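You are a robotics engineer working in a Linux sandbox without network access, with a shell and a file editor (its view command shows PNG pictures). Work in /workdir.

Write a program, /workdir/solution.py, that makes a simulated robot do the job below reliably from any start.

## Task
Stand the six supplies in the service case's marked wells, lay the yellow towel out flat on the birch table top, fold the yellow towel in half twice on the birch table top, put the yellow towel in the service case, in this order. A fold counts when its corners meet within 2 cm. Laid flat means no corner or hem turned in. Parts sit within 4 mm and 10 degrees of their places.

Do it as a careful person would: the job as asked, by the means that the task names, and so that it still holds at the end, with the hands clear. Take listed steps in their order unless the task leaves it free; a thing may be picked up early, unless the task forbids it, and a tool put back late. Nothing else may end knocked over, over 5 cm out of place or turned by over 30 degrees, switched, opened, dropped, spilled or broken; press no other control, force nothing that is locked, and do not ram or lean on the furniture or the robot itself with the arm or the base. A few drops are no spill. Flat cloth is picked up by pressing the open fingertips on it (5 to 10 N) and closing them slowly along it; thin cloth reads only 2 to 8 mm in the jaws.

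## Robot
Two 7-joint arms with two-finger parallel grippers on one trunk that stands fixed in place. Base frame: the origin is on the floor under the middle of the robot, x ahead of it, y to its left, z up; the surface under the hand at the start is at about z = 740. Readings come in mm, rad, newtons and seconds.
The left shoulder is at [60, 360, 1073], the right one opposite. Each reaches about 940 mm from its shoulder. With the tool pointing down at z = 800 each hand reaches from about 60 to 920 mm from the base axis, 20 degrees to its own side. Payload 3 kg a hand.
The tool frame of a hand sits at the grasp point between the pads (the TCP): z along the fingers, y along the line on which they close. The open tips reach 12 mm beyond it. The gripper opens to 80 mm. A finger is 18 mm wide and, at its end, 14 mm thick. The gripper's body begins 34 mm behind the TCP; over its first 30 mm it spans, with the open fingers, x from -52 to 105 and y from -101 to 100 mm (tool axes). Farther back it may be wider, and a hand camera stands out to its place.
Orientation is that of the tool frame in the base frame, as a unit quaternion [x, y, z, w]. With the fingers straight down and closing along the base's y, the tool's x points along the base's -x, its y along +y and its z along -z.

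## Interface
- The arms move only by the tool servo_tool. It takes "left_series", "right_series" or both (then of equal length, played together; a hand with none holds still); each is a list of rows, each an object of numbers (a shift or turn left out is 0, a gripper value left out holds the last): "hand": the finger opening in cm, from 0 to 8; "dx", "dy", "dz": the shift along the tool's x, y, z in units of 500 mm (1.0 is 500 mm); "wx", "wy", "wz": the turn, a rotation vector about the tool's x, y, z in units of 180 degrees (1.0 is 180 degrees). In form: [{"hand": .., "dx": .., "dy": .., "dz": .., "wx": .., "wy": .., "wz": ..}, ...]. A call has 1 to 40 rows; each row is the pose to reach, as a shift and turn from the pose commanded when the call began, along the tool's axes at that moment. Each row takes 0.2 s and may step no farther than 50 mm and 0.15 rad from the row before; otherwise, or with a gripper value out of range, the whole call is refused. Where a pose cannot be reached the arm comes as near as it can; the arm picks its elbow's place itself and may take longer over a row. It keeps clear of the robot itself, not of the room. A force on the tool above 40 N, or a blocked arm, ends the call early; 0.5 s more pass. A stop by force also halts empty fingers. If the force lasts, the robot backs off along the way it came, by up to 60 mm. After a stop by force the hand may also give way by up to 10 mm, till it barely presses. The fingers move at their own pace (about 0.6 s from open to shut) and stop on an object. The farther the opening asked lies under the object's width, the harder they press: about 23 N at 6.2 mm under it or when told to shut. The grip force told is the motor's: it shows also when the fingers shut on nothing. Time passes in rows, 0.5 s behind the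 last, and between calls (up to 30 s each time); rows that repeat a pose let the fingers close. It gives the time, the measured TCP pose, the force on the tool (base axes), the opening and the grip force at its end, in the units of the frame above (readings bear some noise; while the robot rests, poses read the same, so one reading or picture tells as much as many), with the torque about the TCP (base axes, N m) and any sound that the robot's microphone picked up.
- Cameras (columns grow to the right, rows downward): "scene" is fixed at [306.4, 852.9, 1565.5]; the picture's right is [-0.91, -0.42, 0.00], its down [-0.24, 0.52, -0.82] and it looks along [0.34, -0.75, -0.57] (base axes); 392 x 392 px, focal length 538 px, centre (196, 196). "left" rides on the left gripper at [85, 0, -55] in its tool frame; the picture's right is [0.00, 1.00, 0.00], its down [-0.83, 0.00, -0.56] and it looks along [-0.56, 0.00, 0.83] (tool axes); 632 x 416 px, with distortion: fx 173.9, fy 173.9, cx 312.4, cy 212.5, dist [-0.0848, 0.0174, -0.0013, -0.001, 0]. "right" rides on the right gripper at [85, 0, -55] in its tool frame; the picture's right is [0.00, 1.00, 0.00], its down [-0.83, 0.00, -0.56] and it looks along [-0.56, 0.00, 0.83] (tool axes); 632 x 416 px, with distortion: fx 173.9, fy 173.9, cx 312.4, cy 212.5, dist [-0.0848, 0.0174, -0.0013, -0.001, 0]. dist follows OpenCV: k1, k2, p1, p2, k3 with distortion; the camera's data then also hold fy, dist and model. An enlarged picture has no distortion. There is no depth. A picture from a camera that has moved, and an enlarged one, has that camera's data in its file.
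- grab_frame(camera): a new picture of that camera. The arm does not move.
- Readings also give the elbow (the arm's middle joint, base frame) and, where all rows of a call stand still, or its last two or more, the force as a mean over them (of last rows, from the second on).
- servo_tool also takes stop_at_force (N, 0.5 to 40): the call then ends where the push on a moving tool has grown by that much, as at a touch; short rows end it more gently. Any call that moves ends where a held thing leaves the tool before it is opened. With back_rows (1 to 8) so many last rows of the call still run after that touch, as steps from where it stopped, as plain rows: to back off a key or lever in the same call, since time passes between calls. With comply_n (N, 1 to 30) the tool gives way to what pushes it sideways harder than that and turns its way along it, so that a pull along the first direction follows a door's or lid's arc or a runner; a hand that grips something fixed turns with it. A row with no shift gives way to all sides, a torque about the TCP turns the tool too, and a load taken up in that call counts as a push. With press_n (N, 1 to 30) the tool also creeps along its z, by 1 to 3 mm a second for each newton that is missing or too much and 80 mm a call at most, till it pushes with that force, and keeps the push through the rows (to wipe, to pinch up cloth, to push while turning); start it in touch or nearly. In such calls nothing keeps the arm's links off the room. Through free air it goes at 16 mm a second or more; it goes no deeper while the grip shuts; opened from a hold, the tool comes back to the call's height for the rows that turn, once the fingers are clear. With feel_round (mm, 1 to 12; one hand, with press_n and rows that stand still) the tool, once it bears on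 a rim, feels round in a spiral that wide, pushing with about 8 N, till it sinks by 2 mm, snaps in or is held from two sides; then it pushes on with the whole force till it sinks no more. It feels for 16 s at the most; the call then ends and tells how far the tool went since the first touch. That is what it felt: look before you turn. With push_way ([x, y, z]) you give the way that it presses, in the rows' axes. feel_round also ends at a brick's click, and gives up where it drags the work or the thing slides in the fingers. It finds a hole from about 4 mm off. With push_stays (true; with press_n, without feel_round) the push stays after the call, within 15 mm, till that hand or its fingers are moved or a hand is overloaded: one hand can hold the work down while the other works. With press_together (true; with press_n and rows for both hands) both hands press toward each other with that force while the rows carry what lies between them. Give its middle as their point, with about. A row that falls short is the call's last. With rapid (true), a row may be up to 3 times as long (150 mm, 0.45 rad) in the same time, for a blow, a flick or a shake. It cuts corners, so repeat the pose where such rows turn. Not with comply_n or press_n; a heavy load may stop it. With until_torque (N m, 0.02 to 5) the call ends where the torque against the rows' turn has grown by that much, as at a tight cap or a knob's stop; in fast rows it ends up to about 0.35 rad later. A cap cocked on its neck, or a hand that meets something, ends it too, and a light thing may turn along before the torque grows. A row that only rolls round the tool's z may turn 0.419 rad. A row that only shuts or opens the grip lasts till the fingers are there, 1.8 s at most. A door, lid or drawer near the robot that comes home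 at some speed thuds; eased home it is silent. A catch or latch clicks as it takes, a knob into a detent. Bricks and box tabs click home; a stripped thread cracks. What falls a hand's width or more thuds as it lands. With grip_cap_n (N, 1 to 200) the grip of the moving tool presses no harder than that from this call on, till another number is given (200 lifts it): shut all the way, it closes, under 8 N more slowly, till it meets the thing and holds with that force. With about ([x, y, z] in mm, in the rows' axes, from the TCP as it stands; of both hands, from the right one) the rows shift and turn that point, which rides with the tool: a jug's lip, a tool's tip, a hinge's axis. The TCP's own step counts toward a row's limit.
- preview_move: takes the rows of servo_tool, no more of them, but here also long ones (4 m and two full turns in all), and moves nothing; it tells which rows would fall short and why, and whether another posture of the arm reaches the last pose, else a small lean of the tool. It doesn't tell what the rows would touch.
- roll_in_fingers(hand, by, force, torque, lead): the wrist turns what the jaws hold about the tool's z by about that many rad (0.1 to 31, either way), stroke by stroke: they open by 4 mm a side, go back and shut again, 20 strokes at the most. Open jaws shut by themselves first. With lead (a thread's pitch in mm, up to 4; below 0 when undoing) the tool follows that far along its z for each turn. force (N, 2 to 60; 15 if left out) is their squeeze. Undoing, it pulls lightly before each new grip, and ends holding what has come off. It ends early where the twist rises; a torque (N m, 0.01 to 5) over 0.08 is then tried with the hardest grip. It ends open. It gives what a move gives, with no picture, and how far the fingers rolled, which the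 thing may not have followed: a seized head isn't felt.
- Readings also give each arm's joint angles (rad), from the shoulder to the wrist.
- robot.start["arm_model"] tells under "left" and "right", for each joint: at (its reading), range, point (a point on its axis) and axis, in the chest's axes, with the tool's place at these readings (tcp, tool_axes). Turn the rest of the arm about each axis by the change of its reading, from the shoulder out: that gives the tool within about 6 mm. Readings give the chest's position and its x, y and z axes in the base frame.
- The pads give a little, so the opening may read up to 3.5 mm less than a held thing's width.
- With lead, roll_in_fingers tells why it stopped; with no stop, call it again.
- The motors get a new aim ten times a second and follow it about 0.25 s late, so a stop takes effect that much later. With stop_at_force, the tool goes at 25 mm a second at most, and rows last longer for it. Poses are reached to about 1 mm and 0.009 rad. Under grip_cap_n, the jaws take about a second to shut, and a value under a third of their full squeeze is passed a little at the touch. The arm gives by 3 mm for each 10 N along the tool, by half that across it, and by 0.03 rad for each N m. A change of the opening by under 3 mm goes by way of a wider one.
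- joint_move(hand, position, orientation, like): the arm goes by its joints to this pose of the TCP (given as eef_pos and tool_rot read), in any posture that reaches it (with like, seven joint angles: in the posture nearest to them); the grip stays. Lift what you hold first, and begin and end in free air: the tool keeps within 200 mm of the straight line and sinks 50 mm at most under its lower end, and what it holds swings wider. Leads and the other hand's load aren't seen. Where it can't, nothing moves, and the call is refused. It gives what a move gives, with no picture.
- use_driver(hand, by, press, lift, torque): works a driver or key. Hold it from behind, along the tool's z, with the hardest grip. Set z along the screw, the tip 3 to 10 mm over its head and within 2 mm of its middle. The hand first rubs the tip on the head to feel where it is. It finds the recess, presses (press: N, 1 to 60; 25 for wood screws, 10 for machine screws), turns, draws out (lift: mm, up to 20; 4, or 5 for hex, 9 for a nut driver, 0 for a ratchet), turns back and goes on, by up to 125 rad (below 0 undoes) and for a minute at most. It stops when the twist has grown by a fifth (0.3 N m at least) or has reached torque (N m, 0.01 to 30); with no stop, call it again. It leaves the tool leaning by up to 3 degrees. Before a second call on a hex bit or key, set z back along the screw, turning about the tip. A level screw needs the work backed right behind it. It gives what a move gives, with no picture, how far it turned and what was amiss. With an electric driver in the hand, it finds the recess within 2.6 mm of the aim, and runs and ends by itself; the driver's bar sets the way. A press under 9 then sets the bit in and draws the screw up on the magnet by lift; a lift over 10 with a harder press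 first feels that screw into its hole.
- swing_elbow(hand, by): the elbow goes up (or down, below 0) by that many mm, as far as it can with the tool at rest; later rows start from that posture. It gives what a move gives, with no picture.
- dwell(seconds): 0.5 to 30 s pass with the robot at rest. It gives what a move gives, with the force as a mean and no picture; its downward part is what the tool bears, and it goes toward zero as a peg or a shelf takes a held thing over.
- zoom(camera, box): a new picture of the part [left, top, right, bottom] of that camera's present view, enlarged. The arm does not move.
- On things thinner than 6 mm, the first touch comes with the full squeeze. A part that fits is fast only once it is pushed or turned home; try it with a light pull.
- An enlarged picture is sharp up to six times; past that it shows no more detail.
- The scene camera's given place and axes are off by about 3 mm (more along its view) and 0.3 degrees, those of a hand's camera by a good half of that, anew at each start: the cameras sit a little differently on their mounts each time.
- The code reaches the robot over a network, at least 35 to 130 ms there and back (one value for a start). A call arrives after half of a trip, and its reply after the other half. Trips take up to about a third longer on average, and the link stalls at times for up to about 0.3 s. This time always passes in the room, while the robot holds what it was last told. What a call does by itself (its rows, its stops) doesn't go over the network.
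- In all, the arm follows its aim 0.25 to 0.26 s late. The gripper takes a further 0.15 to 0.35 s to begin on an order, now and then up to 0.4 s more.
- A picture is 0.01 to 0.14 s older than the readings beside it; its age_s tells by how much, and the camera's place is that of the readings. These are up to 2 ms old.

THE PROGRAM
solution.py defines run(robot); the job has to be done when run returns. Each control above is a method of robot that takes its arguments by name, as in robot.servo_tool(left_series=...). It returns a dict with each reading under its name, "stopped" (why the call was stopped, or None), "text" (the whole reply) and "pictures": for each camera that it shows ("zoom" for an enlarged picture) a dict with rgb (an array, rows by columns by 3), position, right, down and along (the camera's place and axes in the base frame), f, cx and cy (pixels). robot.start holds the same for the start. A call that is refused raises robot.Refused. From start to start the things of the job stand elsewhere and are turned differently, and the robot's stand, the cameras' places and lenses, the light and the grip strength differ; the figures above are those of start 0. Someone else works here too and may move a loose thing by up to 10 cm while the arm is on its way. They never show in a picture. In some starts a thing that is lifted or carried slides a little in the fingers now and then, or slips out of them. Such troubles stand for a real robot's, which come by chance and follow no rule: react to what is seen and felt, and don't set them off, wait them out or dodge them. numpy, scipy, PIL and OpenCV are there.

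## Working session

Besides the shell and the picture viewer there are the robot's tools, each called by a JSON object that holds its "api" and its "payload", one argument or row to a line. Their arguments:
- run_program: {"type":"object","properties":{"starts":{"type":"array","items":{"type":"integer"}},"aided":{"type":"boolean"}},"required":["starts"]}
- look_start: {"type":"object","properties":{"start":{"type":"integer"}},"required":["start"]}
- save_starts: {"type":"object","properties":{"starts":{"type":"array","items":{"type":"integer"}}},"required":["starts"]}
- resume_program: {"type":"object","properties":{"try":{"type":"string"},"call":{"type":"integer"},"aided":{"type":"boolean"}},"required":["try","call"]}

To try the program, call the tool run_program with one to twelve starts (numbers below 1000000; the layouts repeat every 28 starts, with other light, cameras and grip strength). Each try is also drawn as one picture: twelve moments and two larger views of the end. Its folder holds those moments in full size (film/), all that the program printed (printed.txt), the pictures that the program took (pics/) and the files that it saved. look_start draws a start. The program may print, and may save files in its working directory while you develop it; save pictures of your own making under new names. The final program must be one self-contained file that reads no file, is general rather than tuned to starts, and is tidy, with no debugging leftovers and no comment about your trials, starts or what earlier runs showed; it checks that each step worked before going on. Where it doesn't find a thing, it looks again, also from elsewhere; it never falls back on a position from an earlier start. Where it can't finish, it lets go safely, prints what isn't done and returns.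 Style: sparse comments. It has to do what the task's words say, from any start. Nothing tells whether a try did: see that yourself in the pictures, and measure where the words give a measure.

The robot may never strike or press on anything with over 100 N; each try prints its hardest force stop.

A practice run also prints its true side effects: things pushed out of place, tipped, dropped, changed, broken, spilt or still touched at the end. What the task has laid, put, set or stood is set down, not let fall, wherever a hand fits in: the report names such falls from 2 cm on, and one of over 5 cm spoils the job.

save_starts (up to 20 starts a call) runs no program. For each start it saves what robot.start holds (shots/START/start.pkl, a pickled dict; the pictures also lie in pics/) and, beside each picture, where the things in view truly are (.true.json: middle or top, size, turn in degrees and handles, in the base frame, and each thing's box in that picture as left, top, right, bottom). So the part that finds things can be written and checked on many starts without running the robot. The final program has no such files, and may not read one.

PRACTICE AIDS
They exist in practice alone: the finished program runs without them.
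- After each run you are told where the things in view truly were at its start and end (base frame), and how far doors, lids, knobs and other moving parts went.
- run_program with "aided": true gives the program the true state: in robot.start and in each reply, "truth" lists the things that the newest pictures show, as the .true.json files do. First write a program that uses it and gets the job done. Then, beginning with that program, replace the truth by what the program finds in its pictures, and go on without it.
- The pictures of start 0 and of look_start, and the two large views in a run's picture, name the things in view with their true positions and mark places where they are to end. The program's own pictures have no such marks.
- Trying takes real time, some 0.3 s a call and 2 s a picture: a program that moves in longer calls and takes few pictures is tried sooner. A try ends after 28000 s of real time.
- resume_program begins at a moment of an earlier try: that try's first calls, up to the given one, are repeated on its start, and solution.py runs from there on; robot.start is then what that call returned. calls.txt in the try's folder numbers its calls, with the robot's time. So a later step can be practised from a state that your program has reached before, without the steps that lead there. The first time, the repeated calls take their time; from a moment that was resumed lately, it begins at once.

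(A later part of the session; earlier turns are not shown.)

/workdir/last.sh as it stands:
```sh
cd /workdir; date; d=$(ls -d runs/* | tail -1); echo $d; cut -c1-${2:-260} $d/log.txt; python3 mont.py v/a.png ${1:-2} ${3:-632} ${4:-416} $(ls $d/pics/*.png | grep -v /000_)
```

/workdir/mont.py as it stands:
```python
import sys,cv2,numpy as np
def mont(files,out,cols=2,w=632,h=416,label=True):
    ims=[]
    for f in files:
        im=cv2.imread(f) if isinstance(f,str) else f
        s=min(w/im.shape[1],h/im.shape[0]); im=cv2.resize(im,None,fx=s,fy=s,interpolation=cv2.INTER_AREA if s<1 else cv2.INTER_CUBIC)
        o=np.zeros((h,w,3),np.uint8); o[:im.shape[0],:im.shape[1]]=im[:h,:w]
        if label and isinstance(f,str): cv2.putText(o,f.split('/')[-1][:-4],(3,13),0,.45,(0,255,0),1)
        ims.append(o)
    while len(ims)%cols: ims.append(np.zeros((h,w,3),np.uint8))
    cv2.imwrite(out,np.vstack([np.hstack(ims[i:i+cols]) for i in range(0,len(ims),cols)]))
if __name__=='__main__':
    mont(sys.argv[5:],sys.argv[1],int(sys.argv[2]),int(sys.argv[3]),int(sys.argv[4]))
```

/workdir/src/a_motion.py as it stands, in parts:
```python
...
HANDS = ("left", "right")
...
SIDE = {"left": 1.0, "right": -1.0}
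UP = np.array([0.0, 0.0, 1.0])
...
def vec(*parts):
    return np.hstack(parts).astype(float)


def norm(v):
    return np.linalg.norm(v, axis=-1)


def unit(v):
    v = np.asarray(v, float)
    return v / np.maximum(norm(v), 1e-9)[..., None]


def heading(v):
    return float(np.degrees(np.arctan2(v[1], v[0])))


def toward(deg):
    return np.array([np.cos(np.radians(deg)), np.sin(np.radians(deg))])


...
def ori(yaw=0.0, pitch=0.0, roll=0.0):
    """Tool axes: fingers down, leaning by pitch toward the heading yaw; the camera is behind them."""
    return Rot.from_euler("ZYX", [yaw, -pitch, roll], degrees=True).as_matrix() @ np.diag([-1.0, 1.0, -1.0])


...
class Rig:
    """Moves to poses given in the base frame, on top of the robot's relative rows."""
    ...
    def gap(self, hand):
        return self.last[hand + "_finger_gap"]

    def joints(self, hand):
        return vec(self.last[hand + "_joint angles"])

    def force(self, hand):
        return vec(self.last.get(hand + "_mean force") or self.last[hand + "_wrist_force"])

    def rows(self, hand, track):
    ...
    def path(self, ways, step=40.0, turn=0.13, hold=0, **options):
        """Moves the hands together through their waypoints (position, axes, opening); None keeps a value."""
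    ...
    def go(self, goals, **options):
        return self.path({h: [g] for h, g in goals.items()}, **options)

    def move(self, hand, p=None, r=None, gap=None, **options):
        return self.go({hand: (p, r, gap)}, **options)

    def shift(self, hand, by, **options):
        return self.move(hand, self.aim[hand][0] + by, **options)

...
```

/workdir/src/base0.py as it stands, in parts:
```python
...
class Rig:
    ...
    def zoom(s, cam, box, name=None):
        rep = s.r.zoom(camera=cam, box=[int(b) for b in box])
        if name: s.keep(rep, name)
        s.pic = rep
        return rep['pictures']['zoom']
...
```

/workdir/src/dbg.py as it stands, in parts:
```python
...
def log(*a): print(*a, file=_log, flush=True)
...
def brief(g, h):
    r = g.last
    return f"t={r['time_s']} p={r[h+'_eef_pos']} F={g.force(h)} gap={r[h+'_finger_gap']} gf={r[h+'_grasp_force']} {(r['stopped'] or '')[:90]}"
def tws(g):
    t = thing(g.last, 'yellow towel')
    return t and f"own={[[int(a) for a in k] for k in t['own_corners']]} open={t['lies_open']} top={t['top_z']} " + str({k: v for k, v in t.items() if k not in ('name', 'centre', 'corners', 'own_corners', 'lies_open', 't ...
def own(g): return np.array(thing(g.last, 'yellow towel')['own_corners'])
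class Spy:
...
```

View /workdir/v/a.png

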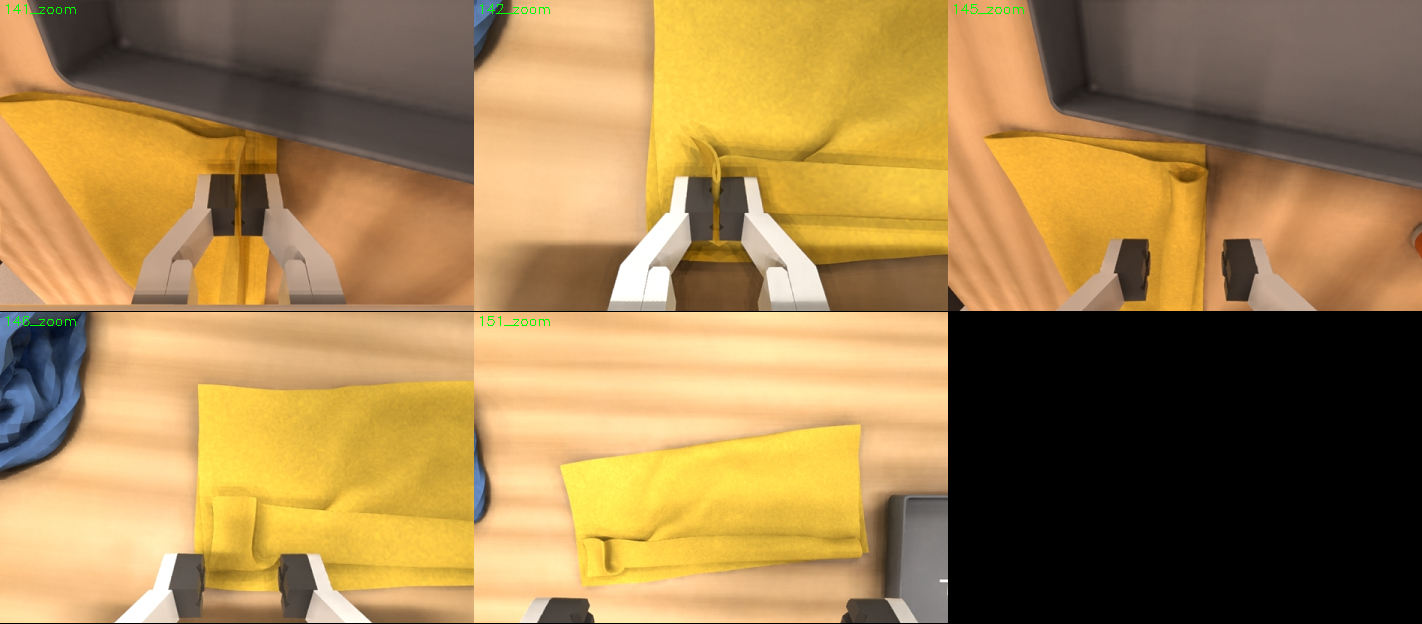

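```bash
cd /workdir
cat > src/e3.py <<'E'
def pinch(g, h, xy, R, gap=56, f=6, z=757):
    g.path({h: [([xy[0], xy[1], 790], R, gap), ([xy[0], xy[1], z], R, gap)]}, grip_cap_n=200)
    g.move(h, hold=3, press_n=f); log(' press', brief(g, h)); t = g.last['time_s']
    g.move(h, gap=0, press_n=f); log(' shut', round(g.last['time_s'] - t, 1), brief(g, h))
def top(g, x=560, y=-190):
    g.move('right', [x, y, 1000], ori(0, -30), 80); log(tws(g))
    g.robot.zoom(camera='right', box=[202, 110, 422, 270])
def run(robot):
    robot = Spy(robot)
    g = Rig(robot)
    K = own(g)[:, :2]
    u = unit(K[0] - K[3] + K[1] - K[2]); v = np.array([-u[1], u[0]]); a = heading(u)
    S = {'left': (K[3] + K[0]) / 2 - 16 * v, 'right': (K[2] + K[1]) / 2 + 16 * v}
    g.go({h: (vec(S[h], 950), ori(a - 90 * SIDE[h]), 50) for h in HANDS})
    for h in HANDS: pinch(g, h, S[h], ori(a - 90 * SIDE[h]), 50)
    log(tws(g))
    w = norm(S['left'] - S['right']) / 2
    g.go({h: (vec(S[h], 830), None, None) for h in HANDS}, step=15); log(tws(g))
    g.go({h: (vec(S[h], 930), None, None) for h in HANDS}, step=15, hold=4); log(tws(g), g.force('left'))
    def both(x, z, roll=0, gap=None, **kw):
        g.go({h: ([x, -190 + SIDE[h] * w, z], ori(-90 * SIDE[h], 0, roll * SIDE[h]), gap) for h in HANDS}, **kw); log(tws(g))
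    both(570, 900, step=15)
    both(560, 870, step=10)
    both(520, 845, step=10)
    both(410, 760, 18, step=10)
    for h in HANDS: robot.zoom(camera=h, box=[112, 100, 512, 340])
    both(410, 760, 18, 30, hold=1)
    both(400, 810, 0, 30, step=10)
    for h in HANDS: robot.zoom(camera=h, box=[112, 60, 512, 300])
    g.go({h: (g.aim[h][0] + 150 * UP, None, None) for h in HANDS})
    g.move('left', [400, 200, 1000], ori())
    top(g, 530)
E
cat src/a_motion.py src/dbg.py src/e3.py > solution.py
```

```text
(no output)
```

{"api": "resume_program", "payload": {
  "try": "011_start2",
  "call": 98,
  "aided": true
}}

```text
start 2: the program ran to its end; ended at 237 s after 23 calls; force stops 1, the hardest at 40 N; side effects: none; picture: runs/014_start2/film.png
truly, at the start (base frame, mm): air duster can middle [805.0, 205.0, 789.0], turned -64.0 degrees; screen cleaner bottle middle [754.0, 69.0, 781.0], turned 169.0 degrees; foam swab tube middle [799.0, 270.0, 782.0], turned -26.0 degrees; thermal paste jar middle [711.0, -44.0, 763.0], turned -108.0 degrees; fan oil bottle middle [814.0, 135.0, 773.0], turned -86.0 degrees; solder coil tube middle [792.0, 16.0, 776.0], turned -65.0 degrees; yellow towel middle [572.0, -133.0, 759.0], its own corners [[688.0, -130.0, 744.0], [641.0, -169.0, 741.0], [538.0, -218.0, 741.0], [514.0, -4.0, 741.0]], 29% lying open; birch table top top [661.0, 65.0, 740.0], turned 90.0 degrees; service case top [621.0, 97.0, 747.0], turned 90.0 degrees; tube shield middle [739.0, 355.0, 771.0], turned -90.0 degrees; service case middle [621.0, 140.0, 756.0], turned -90.0 degrees; fuse cap middle [683.0, 355.0, 753.0], turned -90.0 degrees; amplifier knob middle [627.0, 355.0, 749.0], turned -110.0 degrees; amplifier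 knob middle [571.0, 355.0, 749.0], turned -65.0 degrees; tube shield middle [795.0, 355.0, 771.0], turned -90.0 degrees; amplifier knob middle [627.0, 415.0, 749.0], turned -30.0 degrees
truly, at the end (base frame, mm): air duster can middle [805.0, 205.0, 789.0], turned -64.0 degrees; screen cleaner bottle middle [754.0, 69.0, 781.0], turned 169.0 degrees; foam swab tube middle [799.0, 270.0, 782.0], turned -26.0 degrees; thermal paste jar middle [711.0, -44.0, 763.0], turned -108.0 degrees; fan oil bottle middle [814.0, 135.0, 773.0], turned -86.0 degrees; solder coil tube middle [792.0, 16.0, 776.0], turned -65.0 degrees; yellow towel middle [485.0, -184.0, 744.0], its own corners [[554.0, -22.0, 742.0], [536.0, -334.0, 741.0], [520.0, -337.0, 746.0], [552.0, -27.0, 741.0]], 47% lying open; birch table top top [661.0, 65.0, 740.0], turned 90.0 degrees; service case top [621.0, 97.0, 747.0], turned 90.0 degrees; service case middle [621.0, 140.0, 756.0], turned -90.0 degrees; amplifier knob middle [571.0, 355.0, 749.0], turned -65.0 degrees; amplifier knob middle [627.0, 355.0, 749.0], turned -110.0 degrees; amplifier knob middle [571.0, 415.0, 749.0], turned -130.0 degrees; amplifier knob middle [627.0, 415.0, 749.0], turned -30.0 degrees; fuse cap middle [683.0, 355.0, 753.0], turned -90.0 degrees; blue t-shirt middle [506.0, -554.0, 781.0], its own corners (two of the hem, then the upper outer ends) [[370.0, -510.0, 742.0], [506.0, -536.0, 741.0], [420.0, -630.0, 743.0], [436.0, -475.0, 741.0]], the middle of its top edge [645.0, -562.0, 749.0], 13% lying open
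```

```bash
bash /workdir/last.sh 3 200 474 312
```

```text
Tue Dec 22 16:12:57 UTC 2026
runs/014_start2
 press t=201.3 p=[448.5, -63.2, 753.8] F=[-0.81  1.22  4.29] gap=50.5 gf=0.0 
 shut 5.6 t=206.9 p=[448.9, -63.2, 753.9] F=[-1.1  0.3  7.4] gap=2.6 gf=8.6 
 press t=210.1 p=[463.6, -336.0, 753.7] F=[-0.89  0.06  4.35] gap=50.2 gf=0.1 
   [7] stopped in row 1 (right hand): the force on the tool passed its limit at 40 N (the readings are from after the stop); the commanded pose is now the measured one
 shut 0.8 t=210.9 p=[463.7, -336.0, 754.4] F=[ 2.2 -0.3  0.8] gap=40.2 gf=0.0 stopped in row 1 (right hand): the force on the tool passed its limit at 40 N (the reading
own=[[584, -22, 741], [615, -333, 755], [315, -360, 749], [314, -48, 741]] open=0.92 top=757.0 
own=[[550, -22, 741], [575, -332, 755], [347, -351, 748], [345, -41, 741]] open=0.71 top=833.0 
own=[[452, -32, 777], [489, -335, 769], [466, -346, 761], [438, -36, 781]] open=0.09 top=933.0  [-0.19 -0.26 -0.15]
own=[[578, -27, 745], [552, -331, 741], [522, -337, 747], [569, -29, 749]] open=0.15 top=902.0 
own=[[572, -20, 741], [537, -333, 741], [527, -335, 747], [562, -26, 741]] open=0.15 top=874.0 
own=[[572, -20, 741], [537, -333, 741], [527, -335, 747], [562, -26, 741]] open=0.25 top=848.0 
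own=[[554, -22, 742], [536, -334, 741], [520, -337, 746], [552, -27, 741]] open=0.46 top=764.0 
own=[[554, -22, 742], [536, -334, 741], [520, -337, 746], [552, -27, 741]] open=0.47 top=764.0 
own=[[554, -22, 742], [536, -334, 741], [520, -337, 746], [552, -27, 741]] open=0.47 top=764.0 
own=[[554, -22, 742], [536, -334, 741], [520, -337, 746], [552, -27, 741]] open=0.47 top=764.0 
```

View /workdir/v/a.png

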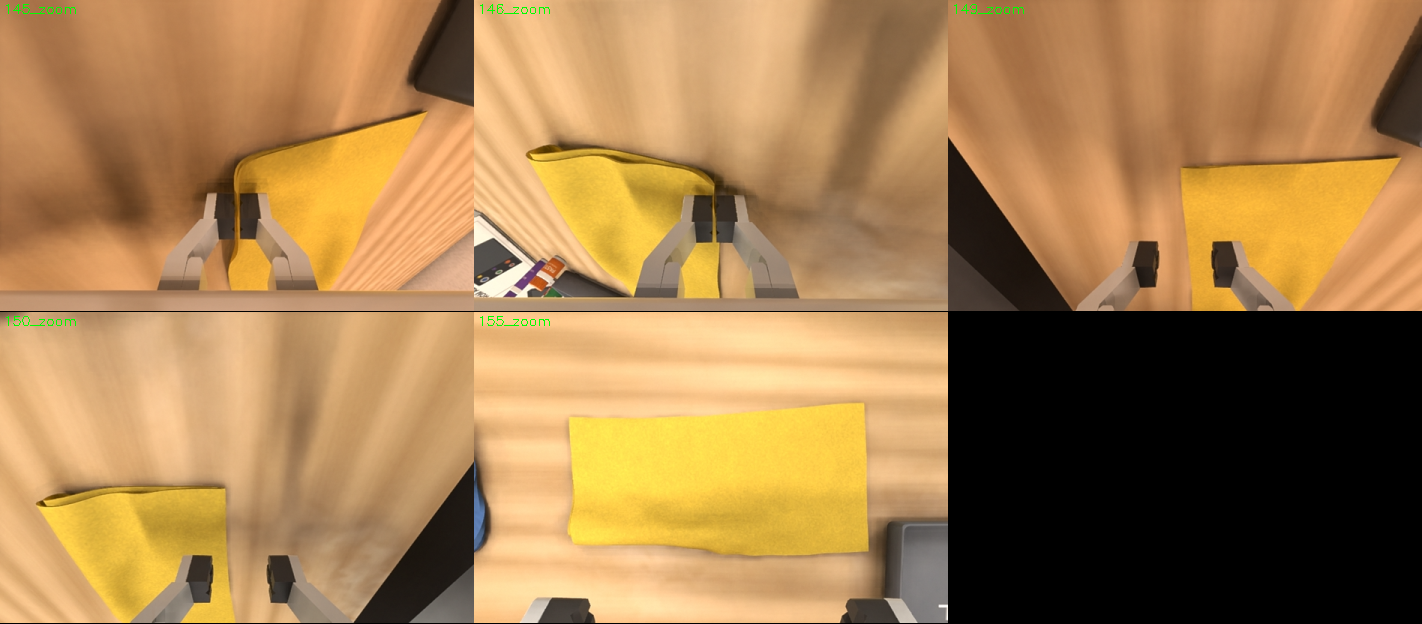

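```bash
cd /workdir; tail -2 runs/014_start2/calls.txt; cat > src/e0.py <<'E'
def pinch(g, h, xy, R, gap=56, f=6, z=757, cap=6):
    g.path({h: [([xy[0], xy[1], 800], R, gap), ([xy[0], xy[1], z], R, gap)]}, grip_cap_n=200)
    for i in range(4):
        g.move(h, gap=g.gap(h) if i else None, hold=3, press_n=f); log(' press', brief(g, h)); t = g.last['time_s']
        s = g.move(h, gap=0, press_n=f, grip_cap_n=cap); log(' shut', round(g.last['time_s'] - t, 1), brief(g, h))
        if not s: break
    g.move(h, gap=0, grip_cap_n=200); log(' hard', brief(g, h))
def top(g, x=560, y=-190):
    g.move('right', [x, y, 1000], ori(0, -30), 80); log(tws(g))
    g.robot.zoom(camera='right', box=[202, 110, 422, 270])
E
cat > src/e3.py <<'E'
def run(robot):
    robot = Spy(robot)
    g = Rig(robot)
    h = 'right'
    g.move('left', [480, 120, 900], ori(-90, 35), 80)
    pinch(g, h, [480, -180], ori(0), 64, 8, 760)
    log(tws(g))
    g.move(h, [480, -180, 930], step=15, hold=4); log(tws(g), brief(g, h))
    robot.zoom(camera='left', box=[202, 130, 422, 300])
    g.move(h, [600, -180, 930], ori(90), step=15); log(tws(g))
    robot.zoom(camera='left', box=[232, 130, 452, 300])
    for x, z, roll in ((600, 905, 0), (540, 875, 0), (500, 845, 0), (390, 763, -18)):
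        g.move(h, [x, -180, z], ori(90, 0, roll), step=10); log(tws(g))
    g.move(h, gap=30, hold=1)
    g.move(h, [380, -180, 820], ori(90), step=10)
    robot.zoom(camera='left', box=[202, 130, 422, 300])
    top(g, 530)
E
cat src/a_motion.py src/dbg.py src/e0.py src/e3.py > solution.py
```

```text
120 236.7 s servo_tool
121 236.8 s zoom
```

{"api": "resume_program", "payload": {
  "try": "014_start2",
  "call": 120,
  "aided": true
}}

```text
start 2: the program ran to its end; ended at 272 s after 18 calls; force stops 1, the hardest at 40 N; side effects: none; picture: runs/015_start2/film.png
truly, at the start (base frame, mm): air duster can middle [805.0, 205.0, 789.0], turned -64.0 degrees; screen cleaner bottle middle [754.0, 69.0, 781.0], turned 169.0 degrees; foam swab tube middle [799.0, 270.0, 782.0], turned -26.0 degrees; thermal paste jar middle [711.0, -44.0, 763.0], turned -108.0 degrees; fan oil bottle middle [814.0, 135.0, 773.0], turned -86.0 degrees; solder coil tube middle [792.0, 16.0, 776.0], turned -65.0 degrees; yellow towel middle [572.0, -133.0, 759.0], its own corners [[688.0, -130.0, 744.0], [641.0, -169.0, 741.0], [538.0, -218.0, 741.0], [514.0, -4.0, 741.0]], 29% lying open; birch table top top [661.0, 65.0, 740.0], turned 90.0 degrees; service case top [621.0, 97.0, 747.0], turned 90.0 degrees; tube shield middle [739.0, 355.0, 771.0], turned -90.0 degrees; service case middle [621.0, 140.0, 756.0], turned -90.0 degrees; fuse cap middle [683.0, 355.0, 753.0], turned -90.0 degrees; amplifier knob middle [627.0, 355.0, 749.0], turned -110.0 degrees; amplifier knob middle [571.0, 355.0, 749.0], turned -65.0 degrees; tube shield middle [795.0, 355.0, 771.0], turned -90.0 degrees; amplifier knob middle [627.0, 415.0, 749.0], turned -30.0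 degrees
truly, at the end (base frame, mm): air duster can middle [805.0, 205.0, 789.0], turned -64.0 degrees; screen cleaner bottle middle [754.0, 69.0, 781.0], turned 169.0 degrees; foam swab tube middle [799.0, 270.0, 782.0], turned -26.0 degrees; thermal paste jar middle [711.0, -44.0, 763.0], turned -108.0 degrees; fan oil bottle middle [814.0, 135.0, 773.0], turned -86.0 degrees; solder coil tube middle [792.0, 16.0, 776.0], turned -65.0 degrees; yellow towel middle [456.0, -181.0, 750.0], its own corners [[505.0, -162.0, 741.0], [531.0, -97.0, 743.0], [549.0, -128.0, 746.0], [504.0, -117.0, 741.0]], 25% lying open; birch table top top [661.0, 65.0, 740.0], turned 90.0 degrees; service case top [621.0, 97.0, 747.0], turned 90.0 degrees; service case middle [621.0, 140.0, 756.0], turned -90.0 degrees; amplifier knob middle [571.0, 355.0, 749.0], turned -65.0 degrees; amplifier knob middle [627.0, 355.0, 749.0], turned -110.0 degrees; fuse cap middle [683.0, 355.0, 753.0], turned -90.0 degrees; amplifier knob middle [571.0, 415.0, 749.0], turned -130.0 degrees; amplifier knob middle [627.0, 415.0, 749.0], turned -30.0 degrees; tube shield middle [739.0, 355.0, 771.0], turned -90.0 degrees
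```

```bash
bash /workdir/last.sh 4 200 380 260
```

```text
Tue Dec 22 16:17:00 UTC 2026
runs/015_start2
 press t=244.2 p=[479.7, -180.1, 754.3] F=[-0.93 -0.85  5.68] gap=63.7 gf=0.4 
 shut 4.4 t=248.6 p=[480.0, -179.3, 754.3] F=[-2.   0.8 13.5] gap=16.8 gf=4.2 
 hard t=249.9 p=[479.6, -179.2, 754.4] F=[-0.59  2.1   9.58] gap=3.9 gf=10.6 
own=[[553, -47, 742], [557, -316, 744], [522, -323, 746], [551, -51, 741]] open=0.42 top=776.0 
own=[[526, -138, 784], [550, -191, 773], [526, -186, 752], [535, -168, 784]] open=0.08 top=934.0  t=253.7 p=[479.7, -181.4, 929.6] F=[0.22 0.25 0.04] gap=3.7 gf=10.0 
own=[[561, -158, 779], [604, -121, 767], [602, -142, 749], [579, -141, 781]] open=0.08 top=932.0 
own=[[562, -158, 754], [609, -119, 742], [602, -140, 741], [582, -147, 754]] open=0.08 top=907.0 
own=[[536, -161, 741], [613, -109, 741], [603, -140, 741], [559, -132, 741]] open=0.14 top=879.0 
own=[[538, -158, 747], [611, -111, 741], [607, -136, 741], [562, -125, 742]] open=0.18 top=853.0 
own=[[500, -159, 741], [526, -100, 743], [544, -129, 751], [503, -119, 743]] open=0.24 top=770.0 
own=[[505, -162, 741], [531, -97, 743], [549, -128, 746], [504, -117, 741]] open=0.25 top=771.0 
```

View /workdir/v/a.png

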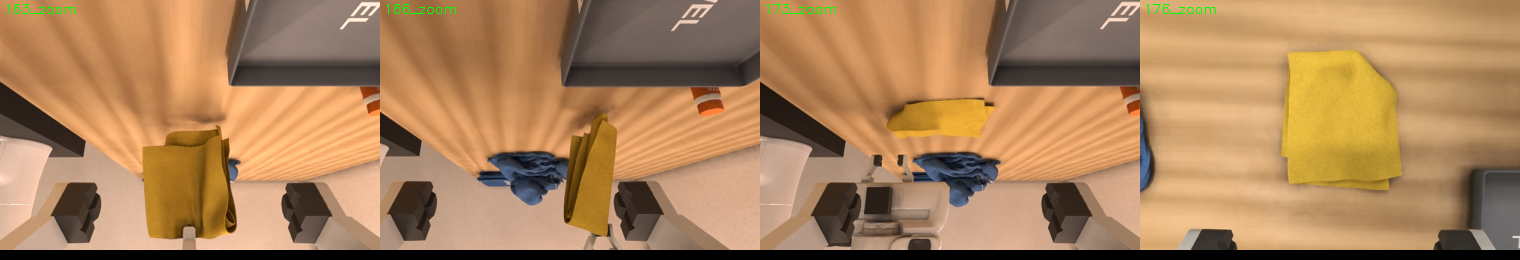

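```bash
cd /workdir; cat > src/e4.py <<'E'
def prev(g, ways):
    r = g.robot.preview_move(**{h + '_series': g.rows(h, [(vec(p), R, None) for p, R in w]) for h, w in ways.items()})
    return r
def run(robot):
    robot = Spy(robot)
    g = Rig(robot)
    for near, far, s in (('right', 'left', -1), ('left', 'right', 1)):
        g.go({near: ([400, s * 250, 950], ori(0), 40), far: ([400, -s * 250, 950], ori(90 * s), 40)})
        g.go({near: ([380, s * 150, 900], ori(0), 40), far: ([460, -s * 150, 900], ori(179 * s), 40)})
        log(g.joints('left'), g.joints('right'))
        for y in (0, 100, 200):
          for x in (330,):
            for lean in (0, 10, 20):
                W = {near: [([x, s * y, 754], ori(0, lean))] * 8, far: [([x + 220, s * y - s * 150, 850], ori(179 * s, lean))] + [([x + d, s * y, 754], ori(179 * s, lean)) for d in (180, 150, 135, 120, 105, 90, 75)]}
                r = prev(g, W); log(near, x, y, lean, r['text'][:420].replace('\n', ' '))
        g.go({near: ([400, s * 250, 950], ori(0), 40), far: ([400, -s * 250, 950], ori(90 * s), 40)})
        g.go({far: (None, ori(0), 40)})
    log({k: v for k, v in r.items() if k != 'truth'})
E
cat src/a_motion.py src/dbg.py src/e4.py > solution.py
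```

```text
(no output)
```

{"api": "run_program", "payload": {
  "starts": [2],
  "aided": true
}}

```text
start 2: the program ran to its end; ended at 27 s after 26 calls; force stops 0; side effects: none; picture: runs/016_start2/film.png
truly, at the start (base frame, mm): air duster can middle [805.0, 205.0, 789.0], turned -64.0 degrees; screen cleaner bottle middle [754.0, 69.0, 781.0], turned 169.0 degrees; foam swab tube middle [799.0, 270.0, 782.0], turned -26.0 degrees; thermal paste jar middle [711.0, -44.0, 763.0], turned -108.0 degrees; fan oil bottle middle [814.0, 135.0, 773.0], turned -86.0 degrees; solder coil tube middle [792.0, 16.0, 776.0], turned -65.0 degrees; yellow towel middle [572.0, -133.0, 759.0], its own corners [[688.0, -130.0, 744.0], [641.0, -169.0, 741.0], [538.0, -218.0, 741.0], [514.0, -4.0, 741.0]], 29% lying open; birch table top top [661.0, 65.0, 740.0], turned 90.0 degrees; service case top [621.0, 97.0, 747.0], turned 90.0 degrees; tube shield middle [739.0, 355.0, 771.0], turned -90.0 degrees; service case middle [621.0, 140.0, 756.0], turned -90.0 degrees; fuse cap middle [683.0, 355.0, 753.0], turned -90.0 degrees; amplifier knob middle [627.0, 355.0, 749.0], turned -110.0 degrees; amplifier knob middle [571.0, 355.0, 749.0], turned -65.0 degrees; tube shield middle [795.0, 355.0, 771.0], turned -90.0 degrees; amplifier knob middle [627.0, 415.0, 749.0], turned -30.0 degrees
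truly, at the end (base frame, mm): air duster can middle [805.0, 205.0, 789.0], turned -64.0 degrees; screen cleaner bottle middle [754.0, 69.0, 781.0], turned 169.0 degrees; foam swab tube middle [799.0, 270.0, 782.0], turned -26.0 degrees; thermal paste jar middle [711.0, -44.0, 763.0], turned -108.0 degrees; fan oil bottle middle [814.0, 135.0, 773.0], turned -86.0 degrees; solder coil tube middle [792.0, 16.0, 776.0], turned -65.0 degrees; yellow towel middle [572.0, -133.0, 759.0], its own corners [[688.0, -130.0, 744.0], [641.0, -169.0, 741.0], [538.0, -218.0, 741.0], [514.0, -4.0, 741.0]], 29% lying open; birch table top top [661.0, 65.0, 740.0], turned 90.0 degrees; service case top [621.0, 97.0, 747.0], turned 90.0 degrees; amplifier knob middle [571.0, 355.0, 749.0], turned -65.0 degrees; service case middle [621.0, 140.0, 756.0], turned -90.0 degrees; amplifier knob middle [571.0, 415.0, 749.0], turned -130.0 degrees; amplifier knob middle [627.0, 355.0, 749.0], turned -110.0 degrees; amplifier knob middle [627.0, 415.0, 749.0], turned -30.0 degrees; fuse cap middle [683.0, 355.0, 753.0], turned -90.0 degrees; blue t-shirt middle [506.0, -554.0, 781.0], its own corners (two of the hem, then the upper outer ends) [[370.0, -510.0, 742.0], [506.0, -536.0, 741.0], [420.0, -630.0, 743.0], [436.0, -475.0, 741.0]], the middle of its top edge [645.0, -562.0, 749.0], 13% lying open
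```

```bash
cd /workdir; d=$(ls -d runs/* | tail -1); cut -c1-330 $d/log.txt; tail -1 $d/log.txt | cut -c1-1200
```

```text
[ 0.49   0.024 -0.007  2.552  0.     0.567 -2.644] [ 0.274 -0.164  0.326  2.775  0.105  0.525  0.506]
right 330 0 0 left hand would fall short: row 4, 6, 7, 8 (row 4: the arm would meet the other arm; short by 15.0 mm and 0.0 rad; another posture of the arm reaches the last pose)
right 330 0 10 left hand would fall short: row 8 (row 8: the arm would meet the other arm; short by 8.0 mm and 0.0 rad; another posture of the arm reaches the last pose)
right 330 0 20 every row is in reach
right 330 100 0 left hand would fall short: row 4, 6, 7, 8 (row 4: the arm would meet the other arm; short by 13.0 mm and 0.0 rad; no clear posture reaches the last pose from here; it does with the tool turned by [-0.384, 0.367, 0.0] rad about the base axes)
right 330 100 10 every row is in reach
right 330 100 20 every row is in reach
right 330 200 0 left hand would fall short: row 3, 5, 6, 7, 8 (row 3: the arm would meet the other arm; short by 10.0 mm and 0.0 rad; no clear posture reaches the last pose from here)
right 330 200 10 every row is in reach
right 330 200 20 every row is in reach
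[ 0.099 -0.178  0.511  2.773  0.173  0.532  0.452] [ 0.691  0.017 -0.206  2.555  0.003  0.572 -2.651]
left 330 0 0 right hand would fall short: row 3, 5, 6, 7, 8 (row 3: the arm would meet the other arm; short by 30.0 mm and 0.0 rad; another posture of the arm reaches the last pose)
left 330 0 10 right hand would fall short: row 6 (row 6: the arm would meet the other arm; short by 7.0 mm and 0.0 rad; another posture of the arm reaches the last pose)
left 330 0 20 every row is in reach
left 330 100 0 right hand would fall short: row 3, 6, 7, 8 (row 3: the arm would meet the other arm; short by 30.0 mm and 0.0 rad; no clear posture reaches the last pose from here; it does with the tool turned by [0.384, 0.367, 0.0] rad about the base axes)
left 330 100 10 right hand would fall short: row 7 (row 7: the arm would meet the other arm; short by 15.0 mm and 0.0 rad; no clear posture reaches the last pose from here; it does with the tool turned by [0.192, 0.175, -0.035] rad about the base axes)
left 330 100 20 every row is in reach
left 330 200 0 right hand would fall short: row 3, 5, 6, 7, 8 (row 3: the arm would meet the other arm; short by 30.0 mm and 0.0 rad; no clear posture reaches the last pose from here)
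left 330 200 10 right hand would fall short: row 7 (row 7: the arm would meet the other arm; short by 13.0 mm and 0.0 rad; no clear posture reaches the last pose from here)
left 330 200 20 every row is in reach
{'stopped': None, 'text': 'every row is in reach', 'every row is in reach': '', 'pictures': {}}
{'stopped': None, 'text': 'every row is in reach', 'every row is in reach': '', 'pictures': {}}
```

```bash
cd /workdir
cat > src/e3.py <<'E'
def bar(g, c, a, w, z, lean, roll=0, gap=None):
    # a: heading from right hand to left hand
    return {h: (vec(vec(c) + SIDE[h] * w * toward(a), z), ori(a + (180 if h == 'left' else 0), lean, roll * SIDE[h]), gap) for h in HANDS}
def seq(g, L, **kw):
    g.path({h: [b[h] for b in L] for h in HANDS}, **kw); log(tws(g))
def run(robot):
    robot = Spy(robot)
    g = Rig(robot)
    K = own(g)[:, :2]
    u = unit(K[0] - K[3] + K[1] - K[2]); v = np.array([-u[1], u[0]])
    S = {'left': (K[3] + K[0]) / 2 - 16 * v, 'right': (K[2] + K[1] + 4 * u) / 2 + 16 * v}
    a = heading(S['left'] - S['right']); w = norm(S['left'] - S['right']) / 2; c = (S['left'] + S['right']) / 2
    seq(g, [bar(g, c, a, w, 900, 0, 0, 48)])
    for h in HANDS: pinch(g, h, S[h], g.aim[h][1], 48); log(tws(g))
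    seq(g, [bar(g, c, a, w, 930, 0), bar(g, [600, -190], 90, w, 925, 0)], step=15, hold=4)
    seq(g, [bar(g, [600, -190], 90, w, 900, 0), bar(g, [480, -190], 90, w, 860, 0)], step=10)
    seq(g, [bar(g, [365, -190], 90, w, 760, 0, 18)], step=10)
    seq(g, [bar(g, [365, -190], 90, w, 760, 0, 18, 30)], hold=1)
    seq(g, [bar(g, [360, -190], 90, w, 810, 0, 0, 30), bar(g, [400, -190], 90, w, 900, 0, 0, 30)], step=15)
    g.move('left', [450, 150, 950], ori(-150))
    top(g, 500)
    K = own(g)[:, :2]
    A, B = (K[0] + K[3]) / 2, (K[1] + K[2]) / 2; a = heading(A - B) - 90; m = (A + B) / 2
    c = m - 76 * toward(a); w = 58
    b = bar(g, c, a, w, 830, 15, 0, 52)
    g.go({'right': b['right']}); g.go({'left': b['left']})
    for h in HANDS: pinch(g, h, b[h][0], b[h][1], 52, 8, 759); log(tws(g))
    for h in HANDS: robot.zoom(camera=h, box=[62, 60, 562, 340])
    seq(g, [bar(g, c, a, w, 925, 15)], step=15, hold=3)
    seq(g, [bar(g, [620, -190], 90, w, 920, 15)], step=15, turn=0.08, hold=4)
    seq(g, [bar(g, [620, -190], 90, w, 900, 15), bar(g, [500, -190], 90, w, 860, 15)], step=10)
    seq(g, [bar(g, [385, -190], 90, w, 763, 15, 18)], step=10)
    seq(g, [bar(g, [385, -190], 90, w, 763, 15, 18, 30)], hold=1)
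    seq(g, [bar(g, [380, -190], 90, w, 810, 15, 0, 30), bar(g, [400, -190], 90, w + 50, 900, 0, 0, 30)], step=15)
    g.move('left', [450, 150, 950], ori(-90))
    top(g, 500)
E
cat src/a_motion.py src/dbg.py src/e0.py src/e3.py > solution.py
```

```text
(no output)
```

{"api": "resume_program", "payload": {
  "try": "011_start2",
  "call": 98,
  "aided": true
}}

```text
start 2: the program ran to its end; ended at 295 s after 40 calls; force stops 1, the hardest at 40 N; side effects: none; picture: runs/017_start2/film.png
truly, at the start (base frame, mm): air duster can middle [805.0, 205.0, 789.0], turned -64.0 degrees; screen cleaner bottle middle [754.0, 69.0, 781.0], turned 169.0 degrees; foam swab tube middle [799.0, 270.0, 782.0], turned -26.0 degrees; thermal paste jar middle [711.0, -44.0, 763.0], turned -108.0 degrees; fan oil bottle middle [814.0, 135.0, 773.0], turned -86.0 degrees; solder coil tube middle [792.0, 16.0, 776.0], turned -65.0 degrees; yellow towel middle [572.0, -133.0, 759.0], its own corners [[688.0, -130.0, 744.0], [641.0, -169.0, 741.0], [538.0, -218.0, 741.0], [514.0, -4.0, 741.0]], 29% lying open; birch table top top [661.0, 65.0, 740.0], turned 90.0 degrees; service case top [621.0, 97.0, 747.0], turned 90.0 degrees; tube shield middle [739.0, 355.0, 771.0], turned -90.0 degrees; service case middle [621.0, 140.0, 756.0], turned -90.0 degrees; fuse cap middle [683.0, 355.0, 753.0], turned -90.0 degrees; amplifier knob middle [627.0, 355.0, 749.0], turned -110.0 degrees; amplifier knob middle [571.0, 355.0, 749.0], turned -65.0 degrees; tube shield middle [795.0, 355.0, 771.0], turned -90.0 degrees; amplifier knob middle [627.0, 415.0, 749.0], turned -30.0 degrees
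truly, at the end (base frame, mm): air duster can middle [805.0, 205.0, 789.0], turned -64.0 degrees; screen cleaner bottle middle [754.0, 69.0, 781.0], turned 169.0 degrees; foam swab tube middle [799.0, 270.0, 782.0], turned -26.0 degrees; thermal paste jar middle [711.0, -44.0, 763.0], turned -108.0 degrees; fan oil bottle middle [814.0, 135.0, 773.0], turned -86.0 degrees; solder coil tube middle [792.0, 16.0, 776.0], turned -65.0 degrees; yellow towel middle [472.0, -215.0, 750.0], its own corners [[516.0, -104.0, 741.0], [529.0, -119.0, 756.0], [582.0, -234.0, 753.0], [498.0, -230.0, 741.0]], 30% lying open; birch table top top [661.0, 65.0, 740.0], turned 90.0 degrees; service case top [621.0, 97.0, 747.0], turned 90.0 degrees; service case middle [621.0, 140.0, 756.0], turned -90.0 degrees; amplifier knob middle [571.0, 355.0, 749.0], turned -65.0 degrees; amplifier knob middle [627.0, 355.0, 749.0], turned -110.0 degrees; amplifier knob middle [571.0, 415.0, 749.0], turned -130.0 degrees; fuse cap middle [683.0, 355.0, 753.0], turned -90.0 degrees; amplifier knob middle [627.0, 415.0, 749.0], turned -30.0 degrees; tube shield middle [739.0, 355.0, 771.0], turned -90.0 degrees
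```

```bash
bash /workdir/last.sh 4 200 380 260
```

```text
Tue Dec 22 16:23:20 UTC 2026
runs/017_start2
own=[[604, -28, 741], [617, -338, 755], [316, -365, 748], [293, -64, 741]] open=0.96 top=755.0 
 press t=201.3 p=[448.7, -62.7, 753.8] F=[-0.96  0.99  4.71] gap=48.4 gf=0.1 
 shut 4.4 t=205.7 p=[448.6, -62.9, 753.9] F=[-1.5  0.2  6.1] gap=2.5 gf=40.1 
 hard t=207.0 p=[448.7, -63.0, 753.8] F=[-1.47 -0.14  6.47] gap=2.5 gf=40.0 
own=[[583, -21, 741], [619, -332, 755], [314, -361, 749], [313, -49, 741]] open=0.92 top=756.0 
 press t=210.0 p=[467.4, -334.9, 754.6] F=[-0.77 -0.29  4.12] gap=48.2 gf=0.1 
   [8] stopped in row 1 (right hand): the force on the tool passed its limit at 40 N (the readings are from after the stop); the commanded pose is now the measured one
 shut 0.8 t=210.8 p=[468.1, -334.8, 754.5] F=[0.1 0.1 1.1] gap=41.4 gf=0.3 stopped in row 1 (right hand): the force on the tool passed its limit at 40 N (the reading
 press t=212.7 p=[468.2, -334.8, 754.0] F=[-0.28  0.02  5.99] gap=40.9 gf=0.0 
 shut 5.2 t=217.9 p=[468.3, -335.6, 754.0] F=[-0.6  1.5  6.7] gap=2.8 gf=8.2 
 hard t=219.2 p=[468.3, -335.5, 754.0] F=[-0.4   0.26  4.75] gap=2.5 gf=40.2 
own=[[586, -26, 741], [602, -338, 755], [333, -365, 749], [312, -52, 741]] open=0.89 top=757.0 
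own=[[597, -28, 771], [622, -336, 779], [594, -344, 771], [592, -33, 775]] open=0.09 top=929.0 
own=[[553, -26, 741], [552, -338, 752], [548, -344, 741], [545, -33, 741]] open=0.26 top=864.0 
own=[[511, -26, 742], [504, -338, 758], [508, -346, 741], [507, -32, 741]] open=0.49 top=763.0 
own=[[511, -26, 742], [505, -338, 758], [508, -346, 741], [507, -32, 741]] open=0.49 top=758.0 
own=[[511, -26, 742], [505, -338, 758], [508, -346, 741], [507, -32, 741]] open=0.5 top=758.0 
own=[[511, -26, 742], [505, -338, 758], [508, -346, 741], [507, -32, 741]] open=0.5 top=758.0 
 press t=254.3 p=[490.0, -185.2, 756.5] F=[-0.19  0.61  6.27] gap=52.4 gf=0.2 
 shut 4.4 t=258.7 p=[490.0, -185.7, 756.7] F=[-0.5 -1.4  7.2] gap=4.2 gf=4.9 
 hard t=259.5 p=[490.0, -185.7, 756.7] F=[ 0.61 -1.34  7.38] gap=4.2 gf=4.4 
own=[[530, -53, 741], [517, -319, 757], [514, -338, 741], [514, -42, 741]] open=0.49 top=758.0 
 press t=262.1 p=[373.9, -184.1, 755.9] F=[-1.14  0.23  5.54] gap=51.9 gf=0.3 
 shut 4.0 t=266.1 p=[373.4, -184.1, 756.1] F=[ 0.5 -1.5  8.2] gap=2.6 gf=8.1 
 hard t=266.9 p=[373.4, -184.1, 756.1] F=[-0.32 -1.09  7.28] gap=2.6 gf=7.9 
own=[[516, -49, 741], [503, -321, 758], [501, -339, 741], [503, -40, 741]] open=0.47 top=761.0 
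own=[[507, -172, 764], [498, -207, 770], [462, -227, 741], [427, -120, 741]] open=0.14 top=926.0 
own=[[610, -111, 765], [636, -120, 768], [589, -247, 741], [528, -229, 741]] open=0.14 top=922.0 
own=[[551, -103, 741], [584, -113, 742], [587, -246, 741], [527, -230, 741]] open=0.21 top=863.0 
own=[[516, -105, 741], [528, -120, 756], [577, -237, 754], [497, -230, 741]] open=0.28 top=782.0 
own=[[516, -104, 741], [529, -119, 756], [583, -234, 752], [498, -230, 741]] open=0.3 top=777.0 
own=[[516, -104, 741], [529, -119, 756], [582, -234, 753], [498, -230, 741]] open=0.3 top=778.0 
own=[[516, -104, 741], [529, -119, 756], [582, -234, 753], [498, -230, 741]] open=0.3 top=778.0 
```

View /workdir/v/a.png

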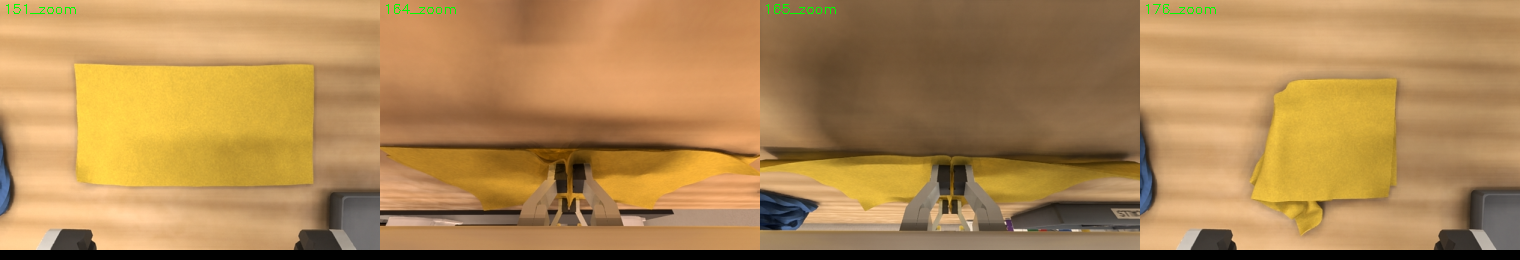

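```bash
cd /workdir; grep ^own runs/012_start2/log.txt | sed 's/.*open/open/' | tr '\n' ';'; echo; grep -n zoom runs/017_start2/calls.txt | tail -4; cat > src/e4.py <<'E'
def run(robot):
    robot = Spy(robot)
    g = Rig(robot)
    h = 'left'
    g.move('right', [400, -420, 950], ori(0))
    g.move(h, [490, -100, 850], ori(-179), 52)
    for y, f, lean, cap, depth in ((-90, 3, 0, 6, 14), (-140, 8, 0, 200, 14), (-190, 15, 0, 200, 14), (-240, 25, 0, 200, 14), (-280, 8, -12, 7, 14), (-165, 15, 12, 200, 14), (-115, 8, 0, 7, 45), (-215, 8, 0, 7, 3)):
        K0 = own(g); x = np.interp(y, [K0[1][1], K0[0][1]], [K0[1][0], K0[0][0]]) - depth
        R = ori(-179, lean)
        g.path({h: [([x, y, 790], R, 52), ([x, y, 759], R, 52)]}, grip_cap_n=200)
        for i in range(4):
            g.move(h, gap=g.gap(h) if i else None, hold=4, press_n=f)
            if not g.move(h, gap=0, press_n=f, grip_cap_n=cap): break
        K = own(g) - K0
        log(f, lean, depth, 'top', K[0][1], K[1][1], 'bottom', K[3][1], K[2][1], brief(g, h))
        robot.zoom(camera=h, box=[232, 215, 392, 320])
        for i in range(3):
            if not g.move(h, gap=54, grip_cap_n=200): break
        g.shift(h, 30 * UP); log(tws(g))
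E
cat src/a_motion.py src/dbg.py src/e0.py src/e4.py > solution.py
```

```text
open=0.95 top=756.0 ;open=0.92 top=763.0 ;open=0.92 top=766.0 ;open=0.92 top=766.0 ;open=0.89 top=765.0 ;open=0.89 top=765.0 ;open=0.88 top=766.0 ;open=0.87 top=757.0 ;open=0.89 top=757.0 ;open=0.89 top=757.0 ;
117:117 246.6 s zoom
128:128 267.0 s zoom
129:129 267.1 s zoom
138:138 295.1 s zoom
```

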